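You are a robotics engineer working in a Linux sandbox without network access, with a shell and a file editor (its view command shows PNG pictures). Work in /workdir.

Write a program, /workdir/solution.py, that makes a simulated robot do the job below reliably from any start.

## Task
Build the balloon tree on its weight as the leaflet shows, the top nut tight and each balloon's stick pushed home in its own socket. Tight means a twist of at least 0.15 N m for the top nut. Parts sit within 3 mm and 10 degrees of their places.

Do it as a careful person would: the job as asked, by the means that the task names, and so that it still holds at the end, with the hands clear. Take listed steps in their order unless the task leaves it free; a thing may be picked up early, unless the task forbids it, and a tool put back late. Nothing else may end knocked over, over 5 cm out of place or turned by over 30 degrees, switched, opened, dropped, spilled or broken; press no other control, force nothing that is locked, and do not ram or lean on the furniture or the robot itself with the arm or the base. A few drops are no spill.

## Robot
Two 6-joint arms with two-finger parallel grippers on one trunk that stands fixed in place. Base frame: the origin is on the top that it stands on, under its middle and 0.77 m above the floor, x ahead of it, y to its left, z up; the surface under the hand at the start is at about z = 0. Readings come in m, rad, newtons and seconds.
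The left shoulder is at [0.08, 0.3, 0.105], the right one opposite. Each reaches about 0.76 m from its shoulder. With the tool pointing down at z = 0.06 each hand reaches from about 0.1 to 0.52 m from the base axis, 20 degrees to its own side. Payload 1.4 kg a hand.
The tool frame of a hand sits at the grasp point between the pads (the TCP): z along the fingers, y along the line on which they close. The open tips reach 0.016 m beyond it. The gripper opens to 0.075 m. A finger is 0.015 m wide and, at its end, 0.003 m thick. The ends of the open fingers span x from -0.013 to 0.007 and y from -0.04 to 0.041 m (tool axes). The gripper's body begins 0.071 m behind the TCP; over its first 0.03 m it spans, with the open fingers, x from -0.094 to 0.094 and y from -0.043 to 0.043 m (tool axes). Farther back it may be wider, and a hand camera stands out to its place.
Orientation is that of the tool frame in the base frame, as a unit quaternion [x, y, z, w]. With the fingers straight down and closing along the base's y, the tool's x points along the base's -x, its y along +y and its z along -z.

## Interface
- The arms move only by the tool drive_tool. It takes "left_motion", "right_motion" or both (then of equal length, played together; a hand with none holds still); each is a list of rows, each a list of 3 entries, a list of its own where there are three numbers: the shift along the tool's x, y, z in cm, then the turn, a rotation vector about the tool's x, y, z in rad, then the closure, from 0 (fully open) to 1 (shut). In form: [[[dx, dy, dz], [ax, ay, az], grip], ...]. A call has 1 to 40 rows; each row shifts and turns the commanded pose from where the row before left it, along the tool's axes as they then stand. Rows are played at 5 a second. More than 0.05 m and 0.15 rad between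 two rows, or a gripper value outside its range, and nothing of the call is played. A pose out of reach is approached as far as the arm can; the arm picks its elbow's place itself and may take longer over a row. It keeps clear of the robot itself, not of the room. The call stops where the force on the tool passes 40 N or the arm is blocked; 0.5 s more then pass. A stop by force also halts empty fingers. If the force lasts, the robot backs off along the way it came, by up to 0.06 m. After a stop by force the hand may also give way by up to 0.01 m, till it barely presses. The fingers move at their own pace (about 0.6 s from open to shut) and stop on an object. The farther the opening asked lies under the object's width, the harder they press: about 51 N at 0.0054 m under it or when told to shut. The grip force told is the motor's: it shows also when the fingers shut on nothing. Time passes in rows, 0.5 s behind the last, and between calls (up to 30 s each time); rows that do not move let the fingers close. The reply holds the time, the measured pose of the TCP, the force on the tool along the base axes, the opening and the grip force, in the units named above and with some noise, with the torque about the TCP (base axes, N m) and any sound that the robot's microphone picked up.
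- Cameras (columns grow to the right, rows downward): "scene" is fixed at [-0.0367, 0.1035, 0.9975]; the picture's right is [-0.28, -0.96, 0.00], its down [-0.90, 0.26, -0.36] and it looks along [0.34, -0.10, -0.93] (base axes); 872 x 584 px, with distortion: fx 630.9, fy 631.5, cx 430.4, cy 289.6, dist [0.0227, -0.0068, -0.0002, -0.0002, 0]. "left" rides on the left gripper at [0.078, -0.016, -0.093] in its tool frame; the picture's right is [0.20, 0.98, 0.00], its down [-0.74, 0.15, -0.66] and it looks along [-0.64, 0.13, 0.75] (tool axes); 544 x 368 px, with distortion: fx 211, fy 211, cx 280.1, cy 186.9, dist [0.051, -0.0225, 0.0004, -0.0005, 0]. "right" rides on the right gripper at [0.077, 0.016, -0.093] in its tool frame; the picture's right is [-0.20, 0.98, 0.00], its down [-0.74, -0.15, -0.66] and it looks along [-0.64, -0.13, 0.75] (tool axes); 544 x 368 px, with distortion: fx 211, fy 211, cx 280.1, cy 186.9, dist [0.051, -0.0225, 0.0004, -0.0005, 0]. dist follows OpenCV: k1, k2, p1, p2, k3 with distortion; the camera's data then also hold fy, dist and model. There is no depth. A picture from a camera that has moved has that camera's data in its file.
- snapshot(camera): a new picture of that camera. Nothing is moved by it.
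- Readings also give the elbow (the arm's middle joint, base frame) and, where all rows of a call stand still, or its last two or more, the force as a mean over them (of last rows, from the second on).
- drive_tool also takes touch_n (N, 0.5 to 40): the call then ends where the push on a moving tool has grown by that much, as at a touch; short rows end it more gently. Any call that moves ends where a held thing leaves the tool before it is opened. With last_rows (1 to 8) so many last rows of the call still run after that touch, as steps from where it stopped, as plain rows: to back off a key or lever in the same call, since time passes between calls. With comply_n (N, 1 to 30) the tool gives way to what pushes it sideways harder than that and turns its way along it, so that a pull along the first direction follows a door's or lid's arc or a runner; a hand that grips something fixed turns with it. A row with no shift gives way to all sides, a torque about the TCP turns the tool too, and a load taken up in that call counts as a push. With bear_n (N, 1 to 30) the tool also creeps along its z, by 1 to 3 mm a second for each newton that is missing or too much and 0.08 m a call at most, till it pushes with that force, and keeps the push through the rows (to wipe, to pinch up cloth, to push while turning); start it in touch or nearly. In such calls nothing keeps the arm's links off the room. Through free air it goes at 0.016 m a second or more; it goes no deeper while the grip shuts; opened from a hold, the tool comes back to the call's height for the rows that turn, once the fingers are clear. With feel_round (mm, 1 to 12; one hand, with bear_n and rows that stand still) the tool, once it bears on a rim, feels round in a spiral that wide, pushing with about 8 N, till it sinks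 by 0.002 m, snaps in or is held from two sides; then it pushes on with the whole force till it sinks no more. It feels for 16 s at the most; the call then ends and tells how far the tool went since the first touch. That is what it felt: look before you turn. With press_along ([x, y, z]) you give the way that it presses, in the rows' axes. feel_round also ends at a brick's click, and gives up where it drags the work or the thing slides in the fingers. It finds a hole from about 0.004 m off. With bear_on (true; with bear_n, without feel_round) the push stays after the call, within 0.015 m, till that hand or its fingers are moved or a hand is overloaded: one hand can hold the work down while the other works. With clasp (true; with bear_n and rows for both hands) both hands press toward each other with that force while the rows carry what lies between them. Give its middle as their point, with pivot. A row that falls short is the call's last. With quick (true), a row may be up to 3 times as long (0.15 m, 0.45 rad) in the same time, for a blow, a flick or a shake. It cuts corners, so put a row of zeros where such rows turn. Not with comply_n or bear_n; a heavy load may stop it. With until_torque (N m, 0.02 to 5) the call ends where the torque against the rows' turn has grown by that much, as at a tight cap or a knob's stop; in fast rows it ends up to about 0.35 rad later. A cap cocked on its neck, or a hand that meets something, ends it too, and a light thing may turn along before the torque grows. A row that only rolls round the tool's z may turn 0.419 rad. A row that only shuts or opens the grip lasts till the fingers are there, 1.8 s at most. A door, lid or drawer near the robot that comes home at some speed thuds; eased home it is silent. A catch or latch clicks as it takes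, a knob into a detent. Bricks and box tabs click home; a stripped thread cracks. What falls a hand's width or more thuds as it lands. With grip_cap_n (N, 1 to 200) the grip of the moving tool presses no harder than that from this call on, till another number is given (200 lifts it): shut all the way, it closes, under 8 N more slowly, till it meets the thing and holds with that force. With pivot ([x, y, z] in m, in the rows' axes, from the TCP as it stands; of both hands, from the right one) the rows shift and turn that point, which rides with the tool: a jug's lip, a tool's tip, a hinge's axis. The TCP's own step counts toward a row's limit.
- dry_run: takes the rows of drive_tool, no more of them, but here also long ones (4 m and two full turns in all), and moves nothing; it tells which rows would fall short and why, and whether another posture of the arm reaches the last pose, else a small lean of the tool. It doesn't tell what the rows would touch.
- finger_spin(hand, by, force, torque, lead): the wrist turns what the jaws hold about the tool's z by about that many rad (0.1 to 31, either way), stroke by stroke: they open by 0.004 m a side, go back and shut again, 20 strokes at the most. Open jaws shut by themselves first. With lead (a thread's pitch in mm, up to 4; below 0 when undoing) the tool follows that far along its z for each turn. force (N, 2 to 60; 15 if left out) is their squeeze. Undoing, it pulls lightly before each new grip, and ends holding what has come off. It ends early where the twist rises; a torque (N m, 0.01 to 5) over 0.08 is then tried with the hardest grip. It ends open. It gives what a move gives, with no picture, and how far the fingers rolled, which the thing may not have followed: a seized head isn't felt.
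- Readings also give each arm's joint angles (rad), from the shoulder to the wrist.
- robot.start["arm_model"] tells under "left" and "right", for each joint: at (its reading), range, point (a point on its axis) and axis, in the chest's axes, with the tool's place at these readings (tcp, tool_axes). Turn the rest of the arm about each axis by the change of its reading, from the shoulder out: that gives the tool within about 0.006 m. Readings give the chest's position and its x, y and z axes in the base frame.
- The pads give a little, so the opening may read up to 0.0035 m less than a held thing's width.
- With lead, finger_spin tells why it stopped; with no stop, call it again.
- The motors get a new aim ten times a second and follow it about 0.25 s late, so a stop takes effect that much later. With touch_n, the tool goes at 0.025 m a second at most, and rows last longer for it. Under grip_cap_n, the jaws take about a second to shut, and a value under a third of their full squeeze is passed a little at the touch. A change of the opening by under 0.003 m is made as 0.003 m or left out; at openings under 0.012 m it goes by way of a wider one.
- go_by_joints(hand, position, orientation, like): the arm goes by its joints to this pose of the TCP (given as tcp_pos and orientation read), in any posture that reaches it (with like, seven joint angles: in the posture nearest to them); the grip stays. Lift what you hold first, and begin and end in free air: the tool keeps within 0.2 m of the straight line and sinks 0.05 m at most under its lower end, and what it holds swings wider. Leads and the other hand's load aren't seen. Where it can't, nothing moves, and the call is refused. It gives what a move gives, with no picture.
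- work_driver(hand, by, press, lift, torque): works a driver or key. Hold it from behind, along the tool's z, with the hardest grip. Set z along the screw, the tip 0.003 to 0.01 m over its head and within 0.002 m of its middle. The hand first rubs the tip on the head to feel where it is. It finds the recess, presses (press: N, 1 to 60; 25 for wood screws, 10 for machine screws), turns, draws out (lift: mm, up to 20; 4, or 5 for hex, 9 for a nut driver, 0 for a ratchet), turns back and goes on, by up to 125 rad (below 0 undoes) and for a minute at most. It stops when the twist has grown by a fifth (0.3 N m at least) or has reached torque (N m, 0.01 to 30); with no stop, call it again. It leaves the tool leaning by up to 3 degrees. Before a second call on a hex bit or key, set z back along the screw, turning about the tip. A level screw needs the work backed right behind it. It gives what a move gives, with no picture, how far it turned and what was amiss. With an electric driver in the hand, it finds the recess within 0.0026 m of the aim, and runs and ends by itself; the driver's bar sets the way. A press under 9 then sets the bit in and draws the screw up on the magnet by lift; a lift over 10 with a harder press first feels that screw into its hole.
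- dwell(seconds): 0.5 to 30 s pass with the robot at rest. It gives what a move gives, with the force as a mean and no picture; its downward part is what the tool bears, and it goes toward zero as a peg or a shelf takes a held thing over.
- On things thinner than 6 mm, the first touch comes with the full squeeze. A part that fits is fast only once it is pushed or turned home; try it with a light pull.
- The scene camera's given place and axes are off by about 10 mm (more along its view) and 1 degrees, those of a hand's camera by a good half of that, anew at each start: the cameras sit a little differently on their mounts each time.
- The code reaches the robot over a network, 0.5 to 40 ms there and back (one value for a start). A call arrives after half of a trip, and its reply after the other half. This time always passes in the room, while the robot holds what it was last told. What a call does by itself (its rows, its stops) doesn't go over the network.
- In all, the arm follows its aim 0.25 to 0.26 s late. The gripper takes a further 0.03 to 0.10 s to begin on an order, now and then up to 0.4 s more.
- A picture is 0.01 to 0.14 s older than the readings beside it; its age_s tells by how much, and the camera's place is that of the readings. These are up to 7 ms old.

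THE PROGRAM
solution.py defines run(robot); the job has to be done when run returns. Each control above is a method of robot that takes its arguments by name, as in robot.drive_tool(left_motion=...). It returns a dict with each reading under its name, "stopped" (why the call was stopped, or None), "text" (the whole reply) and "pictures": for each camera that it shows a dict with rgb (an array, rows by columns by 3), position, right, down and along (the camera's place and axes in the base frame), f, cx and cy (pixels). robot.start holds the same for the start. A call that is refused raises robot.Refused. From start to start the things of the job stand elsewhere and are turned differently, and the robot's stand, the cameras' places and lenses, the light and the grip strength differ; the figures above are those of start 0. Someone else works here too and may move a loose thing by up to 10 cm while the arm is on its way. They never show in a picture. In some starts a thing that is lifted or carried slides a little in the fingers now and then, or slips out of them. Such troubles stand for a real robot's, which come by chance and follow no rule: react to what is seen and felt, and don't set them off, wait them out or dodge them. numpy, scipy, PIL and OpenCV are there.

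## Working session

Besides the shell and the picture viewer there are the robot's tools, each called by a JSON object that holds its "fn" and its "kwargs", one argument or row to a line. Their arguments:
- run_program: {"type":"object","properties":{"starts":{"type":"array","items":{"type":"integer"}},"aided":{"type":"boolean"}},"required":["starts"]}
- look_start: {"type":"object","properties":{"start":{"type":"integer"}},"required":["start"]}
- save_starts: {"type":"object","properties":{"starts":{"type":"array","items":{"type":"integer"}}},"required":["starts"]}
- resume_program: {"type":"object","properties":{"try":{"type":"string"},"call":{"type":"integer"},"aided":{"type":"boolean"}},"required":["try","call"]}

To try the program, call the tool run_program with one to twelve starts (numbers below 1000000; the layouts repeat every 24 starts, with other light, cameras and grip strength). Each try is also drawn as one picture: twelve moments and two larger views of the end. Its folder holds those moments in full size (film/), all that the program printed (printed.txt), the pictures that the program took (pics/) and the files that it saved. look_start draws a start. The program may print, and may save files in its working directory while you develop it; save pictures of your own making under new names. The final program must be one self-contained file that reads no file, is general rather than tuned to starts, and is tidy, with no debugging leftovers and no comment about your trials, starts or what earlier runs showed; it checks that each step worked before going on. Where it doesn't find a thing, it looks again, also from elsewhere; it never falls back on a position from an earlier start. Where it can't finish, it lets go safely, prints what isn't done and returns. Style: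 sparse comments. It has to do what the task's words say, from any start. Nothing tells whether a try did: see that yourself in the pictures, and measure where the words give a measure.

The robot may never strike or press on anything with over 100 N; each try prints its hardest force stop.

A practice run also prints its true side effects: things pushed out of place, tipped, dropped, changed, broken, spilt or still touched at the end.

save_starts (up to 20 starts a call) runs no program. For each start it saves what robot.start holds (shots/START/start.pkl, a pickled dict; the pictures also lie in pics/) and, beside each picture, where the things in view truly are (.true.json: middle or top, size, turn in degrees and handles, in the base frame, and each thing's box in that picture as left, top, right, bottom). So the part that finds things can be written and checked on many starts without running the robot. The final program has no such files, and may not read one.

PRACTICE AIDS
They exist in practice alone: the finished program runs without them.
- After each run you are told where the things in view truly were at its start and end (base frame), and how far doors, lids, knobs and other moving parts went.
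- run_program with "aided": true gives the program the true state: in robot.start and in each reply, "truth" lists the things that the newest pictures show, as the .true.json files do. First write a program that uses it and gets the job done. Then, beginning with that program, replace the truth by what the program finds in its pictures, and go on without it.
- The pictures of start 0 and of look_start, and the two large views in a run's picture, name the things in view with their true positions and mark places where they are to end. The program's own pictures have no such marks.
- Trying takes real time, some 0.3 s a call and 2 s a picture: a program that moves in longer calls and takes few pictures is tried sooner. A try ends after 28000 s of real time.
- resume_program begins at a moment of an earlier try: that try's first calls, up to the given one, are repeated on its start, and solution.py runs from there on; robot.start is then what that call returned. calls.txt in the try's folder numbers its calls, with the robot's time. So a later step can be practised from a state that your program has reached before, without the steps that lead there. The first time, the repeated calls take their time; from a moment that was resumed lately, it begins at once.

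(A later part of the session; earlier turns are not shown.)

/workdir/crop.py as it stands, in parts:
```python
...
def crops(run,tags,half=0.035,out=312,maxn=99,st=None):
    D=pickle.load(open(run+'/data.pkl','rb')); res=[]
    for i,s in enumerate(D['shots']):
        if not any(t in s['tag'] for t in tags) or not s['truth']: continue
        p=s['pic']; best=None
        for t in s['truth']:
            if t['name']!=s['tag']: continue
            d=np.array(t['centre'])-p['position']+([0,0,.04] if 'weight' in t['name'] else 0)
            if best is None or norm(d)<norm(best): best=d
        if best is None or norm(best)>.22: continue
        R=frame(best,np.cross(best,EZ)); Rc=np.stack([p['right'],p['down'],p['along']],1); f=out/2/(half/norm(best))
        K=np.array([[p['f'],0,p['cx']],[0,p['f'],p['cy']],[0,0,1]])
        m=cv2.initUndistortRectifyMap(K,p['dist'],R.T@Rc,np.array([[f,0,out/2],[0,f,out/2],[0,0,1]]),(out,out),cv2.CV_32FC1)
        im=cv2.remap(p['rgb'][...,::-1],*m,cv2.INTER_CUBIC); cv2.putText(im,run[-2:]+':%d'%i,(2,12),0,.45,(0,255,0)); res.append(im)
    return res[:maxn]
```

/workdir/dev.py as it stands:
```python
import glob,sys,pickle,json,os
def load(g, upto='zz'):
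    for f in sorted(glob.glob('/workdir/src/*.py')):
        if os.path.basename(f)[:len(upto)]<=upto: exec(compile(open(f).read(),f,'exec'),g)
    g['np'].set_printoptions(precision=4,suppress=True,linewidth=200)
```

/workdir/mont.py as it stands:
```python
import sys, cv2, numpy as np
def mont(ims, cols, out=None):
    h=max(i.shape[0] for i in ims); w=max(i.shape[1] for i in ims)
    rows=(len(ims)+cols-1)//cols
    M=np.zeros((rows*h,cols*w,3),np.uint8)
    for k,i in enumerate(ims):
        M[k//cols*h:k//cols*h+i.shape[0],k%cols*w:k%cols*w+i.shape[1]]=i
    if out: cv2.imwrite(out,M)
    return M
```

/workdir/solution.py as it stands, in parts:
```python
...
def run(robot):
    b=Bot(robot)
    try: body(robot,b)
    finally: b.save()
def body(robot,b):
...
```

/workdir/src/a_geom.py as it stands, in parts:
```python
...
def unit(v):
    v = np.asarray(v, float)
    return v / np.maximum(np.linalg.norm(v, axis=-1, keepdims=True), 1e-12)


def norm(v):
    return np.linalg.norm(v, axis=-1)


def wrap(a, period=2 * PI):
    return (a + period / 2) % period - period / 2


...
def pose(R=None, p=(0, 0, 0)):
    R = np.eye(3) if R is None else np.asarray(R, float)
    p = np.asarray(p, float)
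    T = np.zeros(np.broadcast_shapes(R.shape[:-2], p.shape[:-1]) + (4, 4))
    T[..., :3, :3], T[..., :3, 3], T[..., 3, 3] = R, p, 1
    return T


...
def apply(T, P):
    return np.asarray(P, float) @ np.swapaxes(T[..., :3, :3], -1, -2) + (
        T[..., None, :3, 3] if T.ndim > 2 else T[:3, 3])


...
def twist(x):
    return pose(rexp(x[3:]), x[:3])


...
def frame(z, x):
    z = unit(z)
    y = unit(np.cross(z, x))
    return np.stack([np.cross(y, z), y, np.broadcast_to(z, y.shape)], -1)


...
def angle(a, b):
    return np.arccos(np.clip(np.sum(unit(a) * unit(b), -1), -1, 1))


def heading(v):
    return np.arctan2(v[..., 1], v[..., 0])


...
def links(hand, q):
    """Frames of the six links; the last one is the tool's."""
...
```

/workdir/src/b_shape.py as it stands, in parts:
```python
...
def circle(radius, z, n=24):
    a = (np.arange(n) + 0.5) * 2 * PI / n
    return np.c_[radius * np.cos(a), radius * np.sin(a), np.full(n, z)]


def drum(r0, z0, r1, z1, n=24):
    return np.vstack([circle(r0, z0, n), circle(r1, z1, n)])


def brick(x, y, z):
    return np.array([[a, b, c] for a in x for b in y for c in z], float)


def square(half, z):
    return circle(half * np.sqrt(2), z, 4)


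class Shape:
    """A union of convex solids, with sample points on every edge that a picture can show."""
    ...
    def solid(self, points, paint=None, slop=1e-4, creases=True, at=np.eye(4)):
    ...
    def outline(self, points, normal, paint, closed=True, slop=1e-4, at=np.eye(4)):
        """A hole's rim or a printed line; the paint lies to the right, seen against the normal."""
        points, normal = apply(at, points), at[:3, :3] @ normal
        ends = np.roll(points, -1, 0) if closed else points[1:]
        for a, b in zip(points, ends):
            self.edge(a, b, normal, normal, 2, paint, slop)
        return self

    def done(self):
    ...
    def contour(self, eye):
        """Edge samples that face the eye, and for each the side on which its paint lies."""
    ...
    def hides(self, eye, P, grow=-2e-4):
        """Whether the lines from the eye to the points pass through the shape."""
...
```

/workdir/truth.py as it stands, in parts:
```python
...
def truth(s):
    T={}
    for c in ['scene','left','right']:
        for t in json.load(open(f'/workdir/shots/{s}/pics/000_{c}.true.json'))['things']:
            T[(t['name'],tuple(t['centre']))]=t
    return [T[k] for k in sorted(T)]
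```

View /workdir/v/a.png

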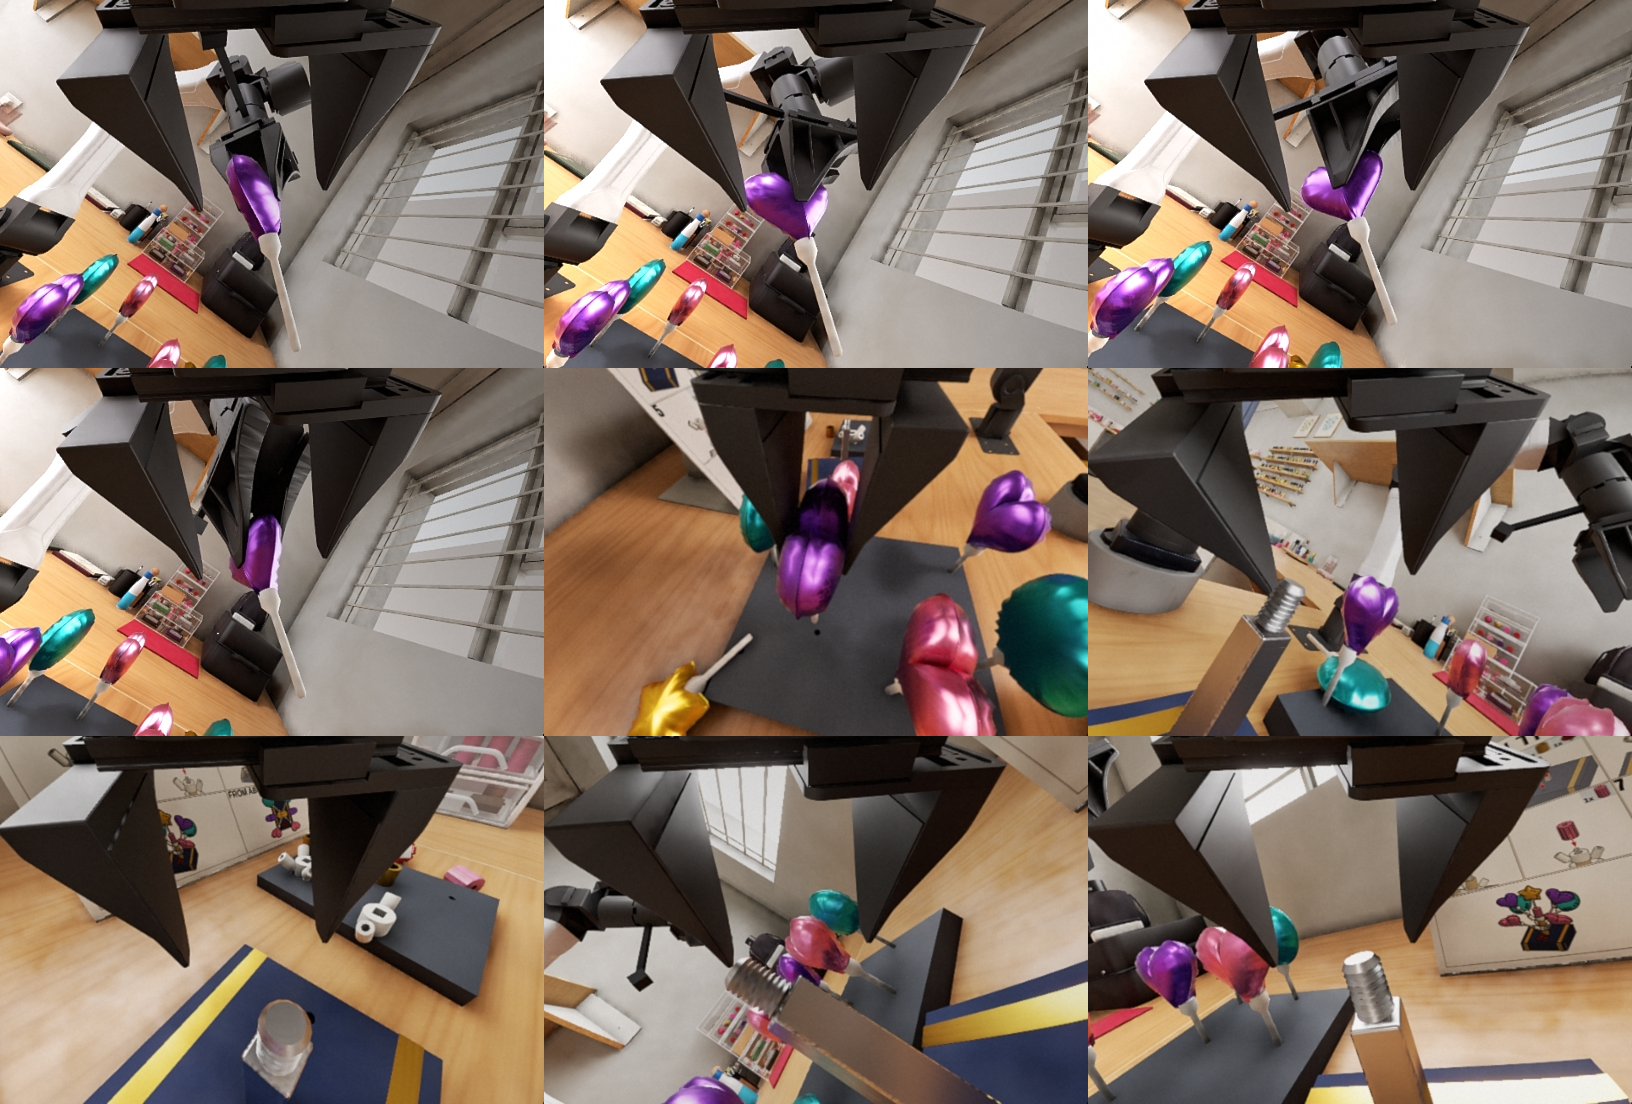

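```bash
cd /workdir && cat > src/b0_paint.py <<'EOF'


# ---------------------------------------------------------------- colours

PAINTS = ['wood', 'grey', 'navy', 'white', 'gold', 'red', 'rose', 'pink', 'purple', 'teal', 'any']


def paint_table():
    c = (np.indices((32, 32, 32)).reshape(3, -1).T + 0.5) / 32
    h, s, v = cv2.cvtColor(c[None].astype(np.float32), cv2.COLOR_RGB2HSV)[0].T

    def band(x, lo, hi, soft):
        return np.clip((x - lo) / soft + 0.5, 0, 1) * np.clip((hi - x) / soft + 0.5, 0, 1)

    def hue(lo, hi):
        return band(wrap(h - (lo + hi) / 2, 360), (lo - hi) / 2, (hi - lo) / 2, 8)

    return np.stack([
        hue(15, 45) * band(s, 0.25, 0.75, 0.1) * band(v, 0.25, 2, 0.1),
        band(s * v, -1, 0.1, 0.05) * band(v, -1, 0.55, 0.15),
        hue(205, 265) * band(s, 0.3, 2, 0.15) * band(v, -1, 0.5, 0.1) + band(v, -1, 0.1, 0.05) * 0.3,
        band(s, -1, 0.25, 0.1) * band(v, 0.45, 2, 0.15),
        hue(25, 60) * band(s, 0.72, 2, 0.15) + hue(44, 65) * band(s, 0.3, 0.72, 0.15),
        hue(345, 372) * band(s, 0.65, 2, 0.15),
        hue(315, 355) * band(s, 0.2, 0.65, 0.1),
        hue(320, 372) * band(s, 0.3, 2, 0.1),
        hue(260, 315) * band(s, 0.35, 2, 0.1),
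        hue(140, 200) * band(s, 0.35, 2, 0.1),
        np.full_like(h, 0.5)]).clip(0, 1).astype(np.float32)


PAINT_TABLE = paint_table()


def colour_code(rgb):
    c = np.clip(rgb * 32, 0, 31).astype(np.int32)
    return c[..., 0] * 1024 + c[..., 1] * 32 + c[..., 2]
EOF
git init -q 2>/dev/null; mv src/b_shape.py src/b1_shape.py
cat > src/c_models.py <<'EOF'


MM = 1e-3
DIM = dict(wx=65, wy=70, wz=40, rib0=36, rib1=47, rod=5, rodz=116, stud=4, studz=128, holey=45, hole=2.8,
           sr=11, sb=7.5, sh=23, hr=14, hh=16, hb=5.3, kr=6.3, kb=3.2,
           lowt=55, lowr=33, lowz=21, lowa=45, stt=35, str=27, stz=24, sta=45, twot=35, twor=32, twoz=22.5, klen=20,
           nr=13, nh=34, nb0=4, nb1=3, pl=14, plt=1.5, peg=2.5, pegl=13, bowr=20, bowh=25,
           stick=2.75, stickl=50, cup=6, cup0=58, cup1=65, hc=105, rc=108, rr=38, rh=37, sc=96, sr0=39, sr1=24,
           hx1=14, hz1=76, hx2=29, hz2=92, hx3=38, hz3=108, hx4=39, hz4=121, hx5=32, hz5=134, hx6=21, hz6=138, hx7=10, hz7=135, hz8=126, hz0=65,
           ftx=6.5, fty=1.5, fbx=13, fby=21, fbz=-48, fmx=-5.5, ftz=16, fkx=-47)


def slab_shape(x, y, z):
    return Shape(0.008).solid(brick((-x / 2, x / 2), (-y / 2, y / 2), (0, z)), 'grey').done()


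def weight_shape(d):
    s = Shape(0.005).solid(brick((-d.wx, d.wx), (-d.wy, d.wy), (0, d.wz)), 'navy')
    for x, side in ((d.rib0, 1), (d.rib1, -1), (-d.rib0, -1), (-d.rib1, 1)):
        s.outline([[x, -side * d.wy, d.wz], [x, side * d.wy, d.wz]], EZ, 'gold', False)
    s.step = 0.002
    s.outline(circle(d.hole, d.wz, 12)[::-1] - [0, d.holey, 0], EZ, 'any')
    s.solid(np.vstack([square(d.rod, d.wz - MM), square(d.rod, d.rodz)]), 'any')
    return s.solid(drum(d.stud, d.rodz - MM, d.stud, d.studz, 12), 'any', 3e-4).done()


def sleeve_shape(d):
    s = Shape(0.002).solid(drum(d.sr, -d.sh / 2, d.sr, d.sh / 2), 'gold')
    for turn in (0, PI):
        s.outline(circle(d.sb, d.sh / 2), EZ, 'gold', at=pose(rx(turn)))
    return s.done()


def socket_pose(azimuth, tilt, radius, z):
    return pose(rz(np.radians(azimuth))) @ pose(ry(np.radians(tilt)), [radius, 0, z])


def hub_shape(d, sockets):
    s = Shape(0.002).solid(drum(d.hr, 0, d.hr, d.hh), 'white')
    s.outline(square(d.hb, d.hh), EZ, 'white')
    s.outline(square(d.hb, 0), EZ, 'white', at=pose(rx(PI)))
    for at in sockets:
        s.solid(drum(d.kr, -d.klen, d.kr, 0, 16), 'white', at=at)
        s.outline(circle(d.kb, 0, 12), EZ, 'white', at=at)
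    return s.done()


def nut_shape(d):
    s = Shape(0.002).solid(drum(d.nr, -d.nh / 2, d.nr, d.nh / 2), 'rose', 3e-4)
    s.outline(circle(d.nb1, d.nh / 2, 12), EZ, 'rose')
    return s.outline(circle(d.nb0, d.nh / 2, 12), EZ, 'rose', at=pose(rx(PI))).done()


def bow_shape(d):
    s = Shape(0.002).solid(np.vstack([square(d.pl, 0), square(d.pl, d.plt)]), 'white')
    s.solid(drum(d.peg, -d.pegl, d.peg, MM, 8), 'white')
    rings = ((0.75, 0.07), (1, 0.25), (0.97, 0.45), (0.75, 0.72), (0.4, 1))
    return s.solid(np.vstack([circle(r * d.bowr, z * d.bowh, 16) for r, z in rings]), 'red', 15e-4, False).done()


def inflated(seam, apex):
    seam = np.array(seam, float)
    rings = [np.insert(apex + (seam - apex) * np.cos(a), 1, 0.016 * np.sin(a), axis=1)
             for a in np.radians([0, 30, -30, 60, -60, 85, -85])]
    return np.vstack(rings)


def balloon_shape(d, paint):
    s = Shape(0.002).solid(np.vstack([circle(d.stick * 0.6, 0, 12), drum(d.stick, MM, d.stick, d.stickl + MM, 12)]),
                           'white', creases=False)
    s.solid(np.vstack([circle(d.stick, d.stickl, 12), drum(d.cup, d.cup0, d.cup, d.cup1, 12)]), 'white', 3e-4, False)
    s.step = 0.004
    if paint == 'teal':
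        lobes, apex = [circle(1, 0, 20)[:, :2] * [d.rr, d.rh] + [0, d.rc]], [0, d.rc]
    elif paint == 'gold':
        a = np.arange(10) * PI / 5
        rim = np.c_[np.sin(a), np.cos(a)] * np.tile([d.sr0, d.sr1], 5)[:, None] + [0, d.sc]
        apex = [0, d.sc]
        lobes = [[rim[k - 1], rim[k], rim[k + 1], apex] for k in range(0, 10, 2)]
    else:
        half = np.array([[0, d.hz0]] + [[getattr(d, 'hx%d' % k), getattr(d, 'hz%d' % k)] for k in range(1, 8)] + [[0, d.hz8]])
        lobes, apex = [half, half * [-1, 1]], [0, d.hc]
    for seam in lobes:
        s.solid(inflated(seam, np.array(apex)), paint, 1e-3, False)
    return s.done()


def finger_shape(d):
    """The finger on the tool's +y side, with its pad in the plane y = 0."""
    return Shape(0.004).solid([[d.ftx, 0, d.ftz], [d.fmx, 0, d.ftz], [d.ftx, d.fty, d.ftz], [d.fmx, d.fty, d.ftz],
                               [d.fbx, 0, -0.063], [d.fbx, d.fby, -0.063], [d.fbx * 0.9, d.fby, d.fbz],
                               [-0.07, 0, -0.063], [-0.07, 0.008, -0.063], [d.fkx, 0, -0.037]], 'grey', 3e-4, False).done()


def build_shapes(dim):
    import types
    d = types.SimpleNamespace(**{k: v if k in ('lowt', 'lowa', 'stt', 'sta', 'twot') else v * MM for k, v in dim.items()})
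    four = [socket_pose(-90 + k * d.lowa, d.lowt, d.lowr, d.lowz) for k in (1, -1)] + [socket_pose(90 + k * d.sta, d.stt, d.str, d.stz) for k in (1, -1)]
    two = [socket_pose(a, d.twot, d.twor, d.twoz) for a in (0, 180)]
    return dict(weight=lambda: weight_shape(d), block=lambda: slab_shape(0.23, 0.25, 0.022), board=lambda: slab_shape(0.17, 0.23, 0.018),
                sleeve=lambda: sleeve_shape(d), hub4=lambda: hub_shape(d, four), hub2=lambda: hub_shape(d, two), nut=lambda: nut_shape(d),
                bow=lambda: bow_shape(d), finger=lambda: finger_shape(d), pink=lambda: balloon_shape(d, 'pink'), purple=lambda: balloon_shape(d, 'purple'),
                teal=lambda: balloon_shape(d, 'teal'), star=lambda: balloon_shape(d, 'gold'))


import json, os
if os.path.exists('/workdir/dim.json'):
    DIM.update(json.load(open('/workdir/dim.json')))
SHAPES = {k: f() for k, f in build_shapes(DIM).items()}


def link_shapes():
    def limb(*solids):
        s = Shape(1)
        for points in solids:
            s.solid(points)
        return s.done()

    def axle(r, y0, y1, centre=(0, 0, 0)):
        return apply(pose(rx(-PI / 2), centre), drum(r, y0, r, y1, 8))

    camera = np.array([0.085, 0, -0.102])
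    return [limb(drum(0.05, -0.105, 0.05, -0.04, 8), axle(0.042, -0.05, 0.05, (0.02, 0, 0))),
            limb(brick((-0.03, 0.03), (-0.036, 0.036), (0, 0.264)), axle(0.04, -0.048, 0.048, (0, 0, 0.264))),
            limb(brick((-0.09, 0.03), (-0.048, 0.048), (-0.03, 0.06)), brick((-0.087, -0.033), (-0.03, 0.03), (0.05, 0.245))),
            limb(axle(0.032, -0.036, 0.036), brick((-0.092, -0.03), (-0.031, 0.031), (0, 0.105))),
            limb(drum(0.032, -0.03, 0.032, 0.04, 8)),
            limb(drum(0.032, -0.13, 0.032, -0.08, 8) - [0.044, 0, 0], brick((-0.094, 0.012), (-0.048, 0.048), (-0.09, -0.063)),
                 brick((-0.02, 0.1), (-0.022, 0.022), (-0.135, -0.1)))]


LINKS = link_shapes()
EOF
cat > src/d_sight.py <<'EOF'


# ---------------------------------------------------------------- pictures

HANDS = ('left', 'right')


def camera_pose(picture):
    return pose(frame(picture['along'], picture['right']), picture['position'])


class Shot:
    """One picture; C is the camera's pose and bodies are the (shape, pose) pairs of the robot."""

    def __init__(self, camera, picture, stance):
        self.camera, self.stance = camera, stance
        self.rgb = np.ascontiguousarray(picture['rgb'][..., :3], np.uint8)
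        self.f = np.array([picture['f'], picture.get('fy', picture['f'])])
        self.centre = np.array([picture['cx'], picture['cy']])
        self.k = np.array(picture.get('dist', np.zeros(5)), float)
        self.size = np.array(self.rgb.shape[1::-1])
        self.C, self.bodies = camera_pose(picture), []
        self.slack = np.zeros(12)

    def project(self, P):
        """Pixels, depths and whether the points lie within the picture."""
        Q = (P - self.C[:3, 3]) @ self.C[:3, :3]
        depth = np.maximum(Q[..., 2], 1e-4)
        x, y = Q[..., 0] / depth, Q[..., 1] / depth
        r2 = x * x + y * y
        r = np.minimum(r2, 2.8)
        k1, k2, p1, p2, k3 = self.k
        scale = 1 + r * (k1 + r * (k2 + r * k3))
        uv = np.stack([x * scale + 2 * p1 * x * y + p2 * (r + 2 * x * x),
                       y * scale + 2 * p2 * x * y + p1 * (r + 2 * y * y)], -1) * self.f + self.centre
        return uv, depth, (depth > 0.015) & (r2 < 2.8) & ((uv > 2) & (uv < self.size - 3)).all(-1)

    def colours(self, uv):
        flat = np.clip(uv, -9, 9999).reshape(-1, 2).astype(np.float32)
        rows = np.zeros((len(flat) // 1024 + 1, 1024, 2), np.float32)
        rows.reshape(-1, 2)[:len(flat)] = flat
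        out = cv2.remap(self.rgb, rows, None, cv2.INTER_LINEAR, borderMode=cv2.BORDER_REPLICATE)
        return out.reshape(-1, 3)[:len(flat)].reshape(uv.shape[:-1] + (3,)) * np.float32(1 / 255)

    def paint(self, uv, paint):
        return PAINT_TABLE[PAINTS.index(paint)][colour_code(self.colours(uv))]

    def hidden(self, P, bodies):
        out = np.zeros(len(P), bool)
        for shape, T in bodies:
            R, p = T[:3, :3], T[:3, 3]
            i = np.flatnonzero(~out)
            out[i] = shape.hides((self.C[:3, 3] - p) @ R, (P[i] - p) @ R)
        return out

    def in_front(self, shape, T, bodies):
        """Those bodies that might hide part of the shape."""
        if not bodies:
            return []
        eye = self.C[:3, 3]
        to = apply(T, shape.middle) - eye
        others = np.array([apply(B, s.middle) for s, B in bodies]) - eye
        radii = np.array([s.radius for s, _ in bodies])
        spread = np.arcsin(np.minimum(radii / norm(others), 1)) + np.arcsin(min(shape.radius / norm(to), 1))
        near = ((angle(others, to) < spread) | (norm(others) < radii)) & (norm(others) - radii < norm(to) + shape.radius)
        return [b for b, k in zip(bodies, near) if k]


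class Edges:
    """The visible edges of one shape in one shot, and where the picture has them."""

    def __init__(self, shot, shape, T, bodies, spacing=2.5):
        self.shot, self.shape = shot, shape
        eye = (shot.C[:3, 3] - T[:3, 3]) @ T[:3, :3]
        i, outward, rim = shape.contour(eye)
        P = apply(T, shape.P[i])
        uv, depth, inside = shot.project(P)
        along = shot.project(P + shape.T[i] @ T[:3, :3].T * 1e-4)[0] - uv
        pixels = norm(along) * 1e4 * shape.length[i]
        keep = inside & (np.diff(np.r_[0, np.cumsum(np.minimum(pixels / spacing, 1)) // 1]) > 0)
        keep[keep] = ~shape.hides(eye, shape.P[i[keep]])
        keep[keep] = ~shot.hidden(P[keep], shot.in_front(shape, T, bodies))
        self.i, self.rim = i[keep], rim[keep]
        aside = shot.project(P[keep] + outward[keep] @ T[:3, :3].T * 1e-4)[0] - uv[keep]
        self.side = np.sign(along[keep, 0] * aside[:, 1] - along[keep, 1] * aside[:, 0] + 1e-12)
        self.count = len(self.i)

    def place(self, T):
        """Project the samples; W tells how far each moves across its edge for a twist of the shape."""
        shot, shape = self.shot, self.shape
        P = apply(T, shape.P[self.i])
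        moved, depth, _ = shot.project(P + 1e-5 * np.vstack([np.zeros(3), np.eye(3)])[:, None])
        self.uv, self.scale = moved[0], shot.f[0] / depth[0]
        J = (moved[1:] - moved[0]) * 1e5
        along = unit(np.einsum('nk,knc->nc', shape.T[self.i] @ T[:3, :3].T, J))
        self.normal = np.c_[-along[:, 1], along[:, 0]] * self.side[:, None]
        g = np.einsum('knc,nc->nk', J, self.normal)
        self.W = np.hstack([g, np.cross(P, g)])

    def search(self, reach):
        """Look across each edge, up to reach pixels, for the step in colour that suits it best."""
        shape, n = self.shape, self.count
        reach = np.clip(reach + 2 * shape.slop[self.i] * self.scale, 2, 40)
        step = np.maximum(reach / 16, 0.5)
        half = int(np.ceil((reach / step).max())) + 6
        t = np.arange(-half, half + 1) * step[:, None]
        line = self.uv[:, None] + t[..., None] * self.normal[:, None]
        beside = self.normal[:, None, ::-1] * [0.9, -0.9]
        rgb = self.shot.colours(np.stack([line - beside, line, line + beside])).mean(0)
        paint = PAINT_TABLE[shape.paint[self.i, None], colour_code(rgb)]
        slope = np.sqrt(np.sum((rgb[:, 2:] - rgb[:, :-2]) ** 2, -1))
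        slope = (slope[:, :-2] + 2 * slope[:, 1:-1] + slope[:, 2:]) / 4
        a, b, c = slope[:, 3:-5], slope[:, 4:-4], slope[:, 5:-3]
        sums = np.cumsum(np.c_[np.zeros(n), paint], 1)
        mean = (sums[:, 4:] - sums[:, :-4]) / 4
        inner, outer = mean[:, :-9], mean[:, 9:]
        suits = np.where(self.rim[:, None], (0.15 + inner) * (1.1 - 0.7 * outer), 0.1 + 0.4 * (inner + outer))
        t = t[:, 6:-6]
        score = ((b >= a) & (b > c)) * b * b / (b * b + 0.05 ** 2) * suits * np.exp(-2 * (t / reach[:, None]) ** 2)
        score[np.abs(t) > reach[:, None]] = 0
        k = (np.arange(n), score.argmax(1))
        a, b, c = a[k], b[k], c[k]
        self.r = t[k] + step * np.clip((a - c) / np.minimum(2 * (a - 2 * b + c), -1e-9), -0.5, 0.5)
        self.strength = b * b / (b * b + 0.05 ** 2) * np.minimum(suits[k] / 0.5, 1) * (score[k] > 0)
        self.trust = self.strength * score[k] / (score.sum(1) + 1e-9)
        self.sigma = np.sqrt(0.45 ** 2 + (shape.slop[self.i] * self.scale) ** 2 + (0.1 * reach) ** 2)

    def equations(self, T):
        """Normal equations for a twist of the shape, allowing for bloom and for model error."""
        w = self.trust / self.sigma ** 2 / (1 + (self.r / (1.5 * self.sigma)) ** 2) ** 1.5
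        w *= min(1, (60 / max(self.trust.sum(), 1)) ** 0.5) * 0.6
        J = np.c_[self.W, self.rim * 0.3, self.W[:, :3] * 8e-5]
        H, b = J.T @ (J * w[:, None]), J.T @ (w * self.r)
        K = H[:6, 6:] @ np.linalg.inv(H[6:, 6:] + np.eye(4))
        return H[:6, :6] - K @ H[6:, :6], b[:6] - K @ b[6:]

    def agreement(self):
        """The share of the edges that the picture bears out."""
        return np.sum(self.strength * np.exp(-0.25 * (self.r / self.sigma) ** 2)) / max(self.count, 1)


def adjoint(T):
    """Maps a twist in the axes of T to a twist about the base's origin."""
    R, p = T[:3, :3], T[:3, 3]
    return np.block([[R, np.cross(p, R.T).T], [np.zeros((3, 3)), R]])
EOF
cat > src/e_world.py <<'EOF'


# ---------------------------------------------------------------- estimate of robot and things

LINK_MASS = ((0, (0, 0, 0)), (1.3, (0, 0, 0.14)), (1.0, (-0.055, 0, 0.125)), (0.45, (-0.05, 0, 0.05)),
             (0.35, (0, 0, 0.005)), (0.65, (-0.035, 0, -0.08)))
JOINT_AXIS = (2, 1, 1, 1, 0, 2)


def joint_twists(hand, frames):
    axes = np.array([F[:3, k] for F, k in zip(frames, JOINT_AXIS)])
    if hand == 'left':
        axes *= np.array([-1, 1, 1, 1, -1, -1])[:, None]
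    points = np.array([F[:3, 3] for F in frames[:5] + frames[4:5]])
    return np.vstack([np.cross(points, axes).T, axes.T])


def gravity_torque(hand, q):
    frames = links(hand, q)
    loads = [np.r_[0, 0, -9.81 * m, np.cross(apply(F, c), [0, 0, -9.81 * m])] for F, (m, c) in zip(frames, LINK_MASS)]
    return np.sum(np.cumsum(loads[::-1], 0)[::-1] * joint_twists(hand, frames).T, 1)


class Stance:
    """One arm's readings: joint angles, the way each joint last went, and the opening."""

    def __init__(self, hand, q, way, gap):
        self.q, self.way, self.gap = np.array(q), np.array(way), gap
        self.terms = np.hstack([np.eye(6), np.eye(6), np.diag(gravity_torque(hand, q))[:, 1:4], -np.diag(way)])


class Thing:
    def __init__(self, kind, T, at):
        self.kind, self.shape, self.T, self.at = kind, SHAPES[kind], T, at
        self.parent, self.agreement = None, 0


class World:
    """A Gaussian estimate of the arms' errors, the cameras' places and the things' poses."""

    DRIFT = 0.0025
    PLAY = 0.0008

    def __init__(self, start):
        self.cov, self.things = np.zeros((0, 0)), []
        self.mount, self.mount_at, self.error, self.error_at = {}, {}, {}, {}
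        for hand in HANDS:
            tool = pose(Rotation.from_quat(start[hand + '_orientation']).as_matrix(), start[hand + '_tcp_pos'])
            self.mount[hand] = inv(tool) @ camera_pose(start['pictures'][hand])
            self.mount_at[hand] = self.grow([0.005] * 3 + [0.01] * 3)
            self.error[hand] = np.r_[np.zeros(12), [0.0] * 3, [0.0015] * 6]
            self.error_at[hand] = self.grow([0.03] * 6 + [0] * 6 + [0.002, 0.002, 0.005] + [0.001] * 6)
        self.mount['scene'] = camera_pose(start['pictures']['scene'])
        self.mount_at['scene'] = self.grow([0.01, 0.01, 0.02] + [0.02] * 3)

    def grow(self, sigma):
        n = len(self.cov)
        self.cov = np.pad(self.cov, (0, len(sigma)))
        self.cov[n:, n:] = np.diag(np.square(sigma))
        return slice(n, len(self.cov))

    def add(self, kind, T, sigma):
        self.things.append(Thing(kind, T, self.grow(sigma)))
        return self.things[-1]

    def true_q(self, hand, stance):
        return stance.q + stance.terms @ self.error[hand]

    def frames(self, stances, slack=np.zeros(12)):
        """Link frames of both arms, and how the tools move with the unknowns (the last 12 are play)."""
        out = {None: ([np.eye(4)], np.zeros((6, len(self.cov) + 12)))}
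        for k, hand in enumerate(HANDS):
            frames = links(hand, self.true_q(hand, stances[hand]) + slack[6 * k:6 * k + 6])
            A = np.zeros((6, len(self.cov) + 12))
            J = joint_twists(hand, frames)
            A[:, self.error_at[hand]] = J @ stances[hand].terms
            A[:, len(self.cov) + 6 * k:][:, :6] = J
            out[hand] = frames, A
        return out

    def locate(self, thing, frames):
        if isinstance(thing.parent, Thing):
            P, A = self.locate(thing.parent, frames)
        else:
            P, A = frames[thing.parent][0][-1], frames[thing.parent][1]
        T, A = P @ thing.T, A.copy()
        A[:, thing.at] += adjoint(T)
        return T, A

    def aim(self, shot):
        frames = self.frames(shot.stance, shot.slack)
        (*_, tool), A = frames[shot.camera if shot.camera in HANDS else None]
        shot.C, A = tool @ self.mount[shot.camera], A.copy()
        A[:, self.mount_at[shot.camera]] += adjoint(shot.C)
        shot.bodies, shot.fingers = [], []
        for hand in HANDS:
            arm = frames[hand][0]
            pads = [arm[5] @ pose(rz(0), [0, 0, 0]) @ np.diag([1, s, 1, 1]) @ pose(None, [0, shot.stance[hand].gap / 2, 0]) for s in (1, -1)]
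            shot.bodies += [(SHAPES['finger'], T) for T in pads]
            shot.bodies += [(s, T) for s, T in zip(LINKS, arm)][:5 if hand == shot.camera else 6]
            if hand == shot.camera:
                shot.bodies.append((PALM, arm[5]))
                shot.fingers = pads
        return frames, A

    def nudge(self, dx):
        for camera, at in self.mount_at.items():
            self.mount[camera] = self.mount[camera] @ twist(dx[at])
        for hand, at in self.error_at.items():
            self.error[hand] = self.error[hand] + dx[at]
        for thing in self.things:
            thing.T = thing.T @ twist(dx[thing.at])

    def absorb(self, shots, things, play=PLAY, rounds=7, fingers=False):
        """Fit the estimate to the edges of the things in the shots."""
        n = len(self.cov)
        x, cov, play_cov = np.zeros(n), self.cov, np.eye(12) * play ** 2
        edges, first = {}, {}
        for turn in range(rounds):
            H, b, backs = np.zeros((n, n)), np.zeros(n), []
            for shot in shots:
                frames, camera = self.aim(shot)
                placed = {thing: self.locate(thing, frames) for thing in self.things}
                targets = [(thing, thing.shape) + placed[thing] for thing in things]
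                if fingers:
                    targets += [(k, SHAPES['finger'], T, frames[shot.camera][1]) for k, T in enumerate(shot.fingers)]
                Hs, bs = np.zeros((n + 12, n + 12)), np.zeros(n + 12)
                for key, shape, T, A in targets:
                    if turn % 3 == 0:
                        bodies = shot.bodies + [(other.shape, at[0]) for other, at in placed.items()]
                        edges[shot, key] = Edges(shot, shape, T, [body for body in bodies if body[1] is not T])
                    e = edges[shot, key]
                    if e.count < 6:
                        continue
                    A = A - camera
                    e.place(T)
                    if (shot, key) not in first:
                        first[shot, key] = A[:, :n] @ self.cov @ A[:, :n].T + A[:, n:] @ play_cov @ A[:, n:].T
                    spread = np.sqrt(np.sum(e.W @ first[shot, key] * e.W, 1))
                    e.search(1.5 + np.minimum(3 * spread, 36) * max(0, 1 - turn / (rounds - 1.5)) ** 2)
                    H6, b6 = e.equations(T)
                    Hs += A.T @ H6 @ A
                    bs += A.T @ b6
                K = np.linalg.inv(Hs[n:, n:] + np.eye(12) / play ** 2)
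                rest = bs[n:] - shot.slack / play ** 2
                H += Hs[:n, :n] - Hs[:n, n:] @ K @ Hs[n:, :n]
                b += bs[:n] - Hs[:n, n:] @ K @ rest
                backs.append((K @ rest, K @ Hs[n:, :n]))
            cov = np.linalg.solve(np.eye(n) + self.cov @ H, self.cov)
            dx = cov @ (b + H @ x) - x
            x += dx
            self.nudge(dx)
            for shot, (own, linked) in zip(shots, backs):
                shot.slack = shot.slack + own - linked @ dx
        self.cov = (cov + cov.T) / 2
        for shot in shots:
            self.aim(shot)
        return {key: e for key, e in edges.items() if e.count >= 6}


PALM = Shape(1).solid(brick((-0.094, 0.012), (-0.048, 0.048), (-0.09, -0.063))).done()
EOF
cat > off.py <<'EOF'
import dev,pickle,json,sys,glob,os; dev.load(globals(),os.environ.get('UPTO','f'))
from mont import mont
KIND={'balloon weight':'weight','balloon block':'block','hub board':'board','spacer sleeve':'sleeve','four-socket hub':'hub4','two-socket hub':'hub2','top nut':'nut','pegged bow':'bow','pink heart balloon':'pink','purple heart balloon':'purple','teal round balloon':'teal','gold star balloon':'star'}
def load(run):
    D=pickle.load(open('/workdir/runs/%s/data.pkl'%run,'rb')); shots=[]; start={'pictures':{}}
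    for k,s in enumerate(D['shots']):
        st={}
        for h in HANDS:
            q=np.delete(s['state'][h+'_joint angles'],2); L=[l for l in D['log'] if l['h']==h and l['t']<=s['state']['t']]
            way=np.clip((L[-1]['q']-L[-2]['q'])/.005,-1,1) if len(L)>1 else np.zeros(6)
            T=pose(Rotation.from_quat(s['state'][h+'_orientation']).as_matrix(),s['state'][h+'_tcp_pos'])
            st[h]=Stance(h,q,way,s['state'][h+'_finger_gap'])
            if s['cam']==h and h not in start['pictures']:
                start[h+'_orientation']=s['state'][h+'_orientation']; start[h+'_tcp_pos']=s['state'][h+'_tcp_pos']
        start['pictures'].setdefault(s['cam'],s['pic'])
        sh=Shot(s['cam'],s['pic'],st); sh.tag=s['tag']; sh.truth=s['truth']; sh.n=k; shots.append(sh)
    return start,shots
def draw(shot,es,zoom=1,box=None,flip=True):
    im=shot.rgb[...,::-1].copy(); o=np.zeros(2)
    if box is not None:
        c,hw=box; o=np.array(c)-hw; im=cv2.warpAffine(im,np.array([[zoom,0,-o[0]*zoom],[0,zoom,-o[1]*zoom]],float),(int(2*hw*zoom),)*2,flags=cv2.INTER_CUBIC)
    elif zoom!=1: im=cv2.warpAffine(im,np.array([[zoom,0,0],[0,zoom,0]],float),tuple((shot.size*zoom).astype(int)),flags=cv2.INTER_CUBIC)
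    for e in es:
        ok=e.strength*np.exp(-.25*(e.r/e.sigma)**2)
        for u,g in zip(e.uv,ok):
            cv2.circle(im,tuple(((u-o)*zoom*16).astype(int)),12,(0,255,0) if g>.4 else (0,0,255),-1,cv2.LINE_AA,4)
    if flip and shot.camera!='scene': im=im[::-1,::-1].copy()
    cv2.putText(im,str(getattr(shot,'n','')),(2,12),0,.45,(0,255,255))
    return im
def calibrate(run,tags=('cal',''),fingers=False,play=.002,n=99):
    start,shots=load(run); w=World(start); tr={}
    from truth import truth
    for t in truth(int(run.split('start')[1])):
        k=KIND.get(t['name'])
        if k in('weight','block','board'):
            tr[k]=t; w.add(k,pose(rz(np.radians(t['yaw'])),t['centre'][:2]+[0]),[.01,.01,0,0,0,.05])
    cal=[s for s in shots if s.tag in tags]
    cal=[s for c in('scene',)+HANDS for s in [s for s in cal if s.camera==c][:n]]
    E=w.absorb(cal,w.things,play,12,fingers)
    return w,shots,cal,E,tr
EOF
cat > t1.py <<'EOF'
from off import *
t=time.time(); w,shots,cal,E,tr=calibrate(sys.argv[1]); print(time.time()-t)
for h in HANDS: print(h,w.error[h][:6],w.error[h][12:],w.mount[h][:3,3],np.sqrt(np.diag(w.cov))[w.mount_at[h]])
for th in w.things: print(th.kind,th.T[:3,3],np.degrees(heading(th.T[:3,0])),tr[th.kind]['centre'],tr[th.kind]['yaw'],np.mean([e.agreement() for (s,k),e in E.items() if k is th]))
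print(np.std([s.slack[:6] for s in cal if s.camera=='left'],0),np.std([s.slack[6:] for s in cal if s.camera=='right'],0))
mont([draw(s,[e for (a,k),e in E.items() if a is s]) for s in cal[1::2][:9]],3,'v/a.png')
EOF
python3 t1.py 009_start3
```

```text
1.1061816215515137
left [ 0.0535  0.0125  0.0096 -0.0395  0.0598  0.0337] [ 0.0003  0.0006  0.0024  0.003   0.0011  0.0008  0.0011 -0.0001  0.0016] [ 0.0754 -0.008  -0.095 ] [0.0012 0.0012 0.0013 0.0017 0.0062 0.0072]
right [-0.0319  0.0162 -0.0177  0.0382 -0.0238 -0.061 ] [-0.0002 -0.     -0.0017  0.0021  0.0017  0.0015  0.0006  0.0023  0.0012] [ 0.0804  0.0168 -0.09  ] [0.0013 0.0011 0.0015 0.0029 0.0066 0.0074]
block [ 0.3214  0.2292 -0.    ] -89.30099992956882 [0.315, 0.236, 0.011] -88.0 0.46997628566660055
weight [ 0.3733 -0.0077  0.    ] -168.36948023128602 [0.371, 0.0, 0.064] -166.0 0.22707324358478642
board [ 0.303  -0.2244  0.    ] -91.04087547771816 [0.305, -0.218, 0.009] -90.0 0.6265784984331637
[0.0016 0.001  0.0011 0.0015 0.0014 0.001 ] [0.0009 0.0007 0.0009 0.0012 0.0009 0.0008]
```

View /workdir/v/a.png

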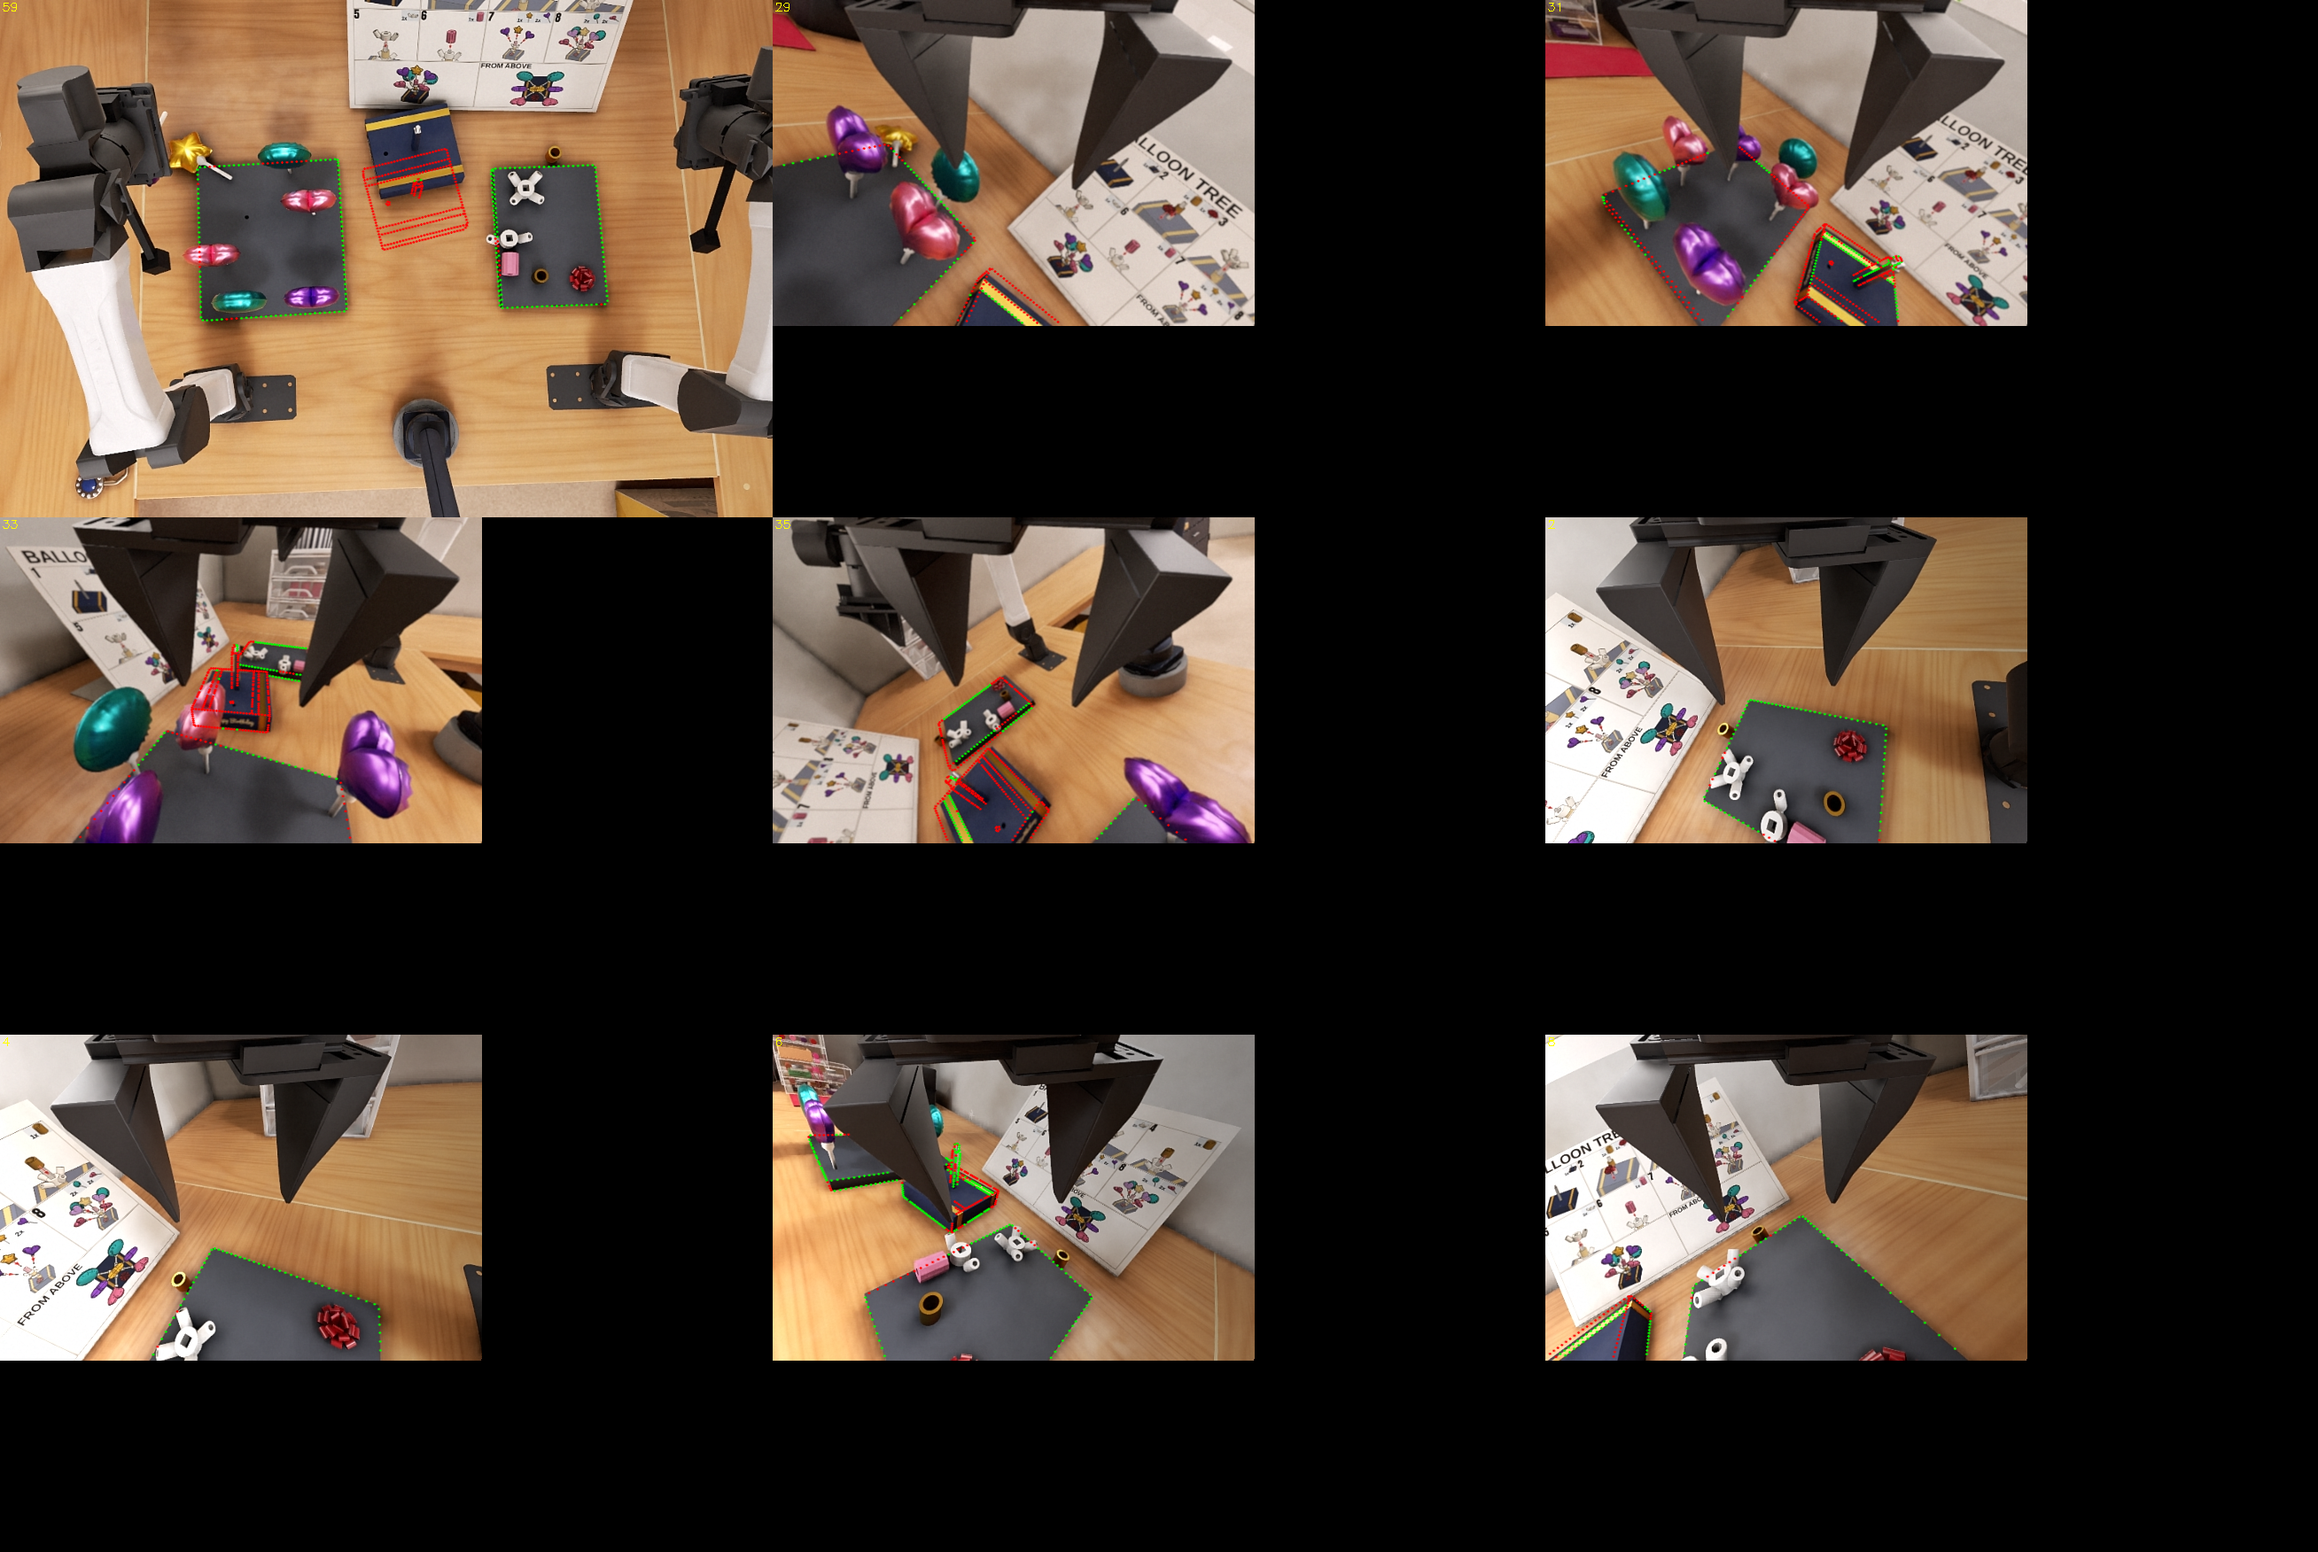

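```bash
cd /workdir && sed -i "s/cal=\[s for s in shots if s.tag in tags\]/cal=[s for s in shots if s.tag in tags and (s.camera!='scene' or s.n<2)]/; s/E=w.absorb(cal,w.things,play,12,fingers)/E=w.absorb(cal,[t for t in w.things if t.kind not in skip],play,12,fingers)/; s/play=.002,n=99/play=.002,n=99,skip=()/" off.py && cat > t2.py <<'EOF'
from off import *
w,shots,cal,E,tr=calibrate('006_start13',skip=('weight',),tags=('cal','','rand','r'))
print(set(s.tag for s in shots),len(cal))
for th in w.things: print(th.kind,th.T[:3,3],np.degrees(heading(th.T[:3,0])),tr[th.kind]['centre'],tr[th.kind]['yaw'],tr[th.kind]['size'])
T=[t for t in w.things if t.kind=='weight'][0].T
g=np.arange(-90,90,.5)*MM; X,Y=np.meshgrid(g,-g); ims=[]
for z in(.03,.035,.04,.045):
    P=apply(T,np.stack([X,Y,0*X+z],-1).reshape(-1,3)); acc=0;n=0
    for s in cal:
        uv,d,ok=s.project(P); 
        if ok.mean()<.3 or s.camera=='scene': continue
        ok&=~s.hidden(P,s.bodies[:2] if s.camera=='left' else [b for b in s.bodies if b[0] is SHAPES['finger']])
        acc=acc+s.colours(uv)*ok[:,None]; n=n+ok
    im=(acc/np.maximum(n,1)[:,None]).reshape(X.shape+(3,))[...,::-1]*255; im=im.astype(np.uint8).copy()
    for k in range(0,360,20): im[k,::4]=255; im[::4,k]=255
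    ims.append(im)
mont(ims,4,'v/a.png')
EOF
python3 t2.py
```

```text
{''} 73
block [ 0.2999  0.2516 -0.    ] -88.7107605676224 [0.31, 0.246, 0.011] -90.0 [0.23, 0.25, 0.022]
weight [ 0.362 -0.001  0.   ] -37.0 [0.362, -0.001, 0.064] -37.0 [0.13, 0.14, 0.128]
board [ 0.3058 -0.2131 -0.    ] -88.6268275162718 [0.305, -0.218, 0.009] -90.0 [0.17, 0.23, 0.018]
```

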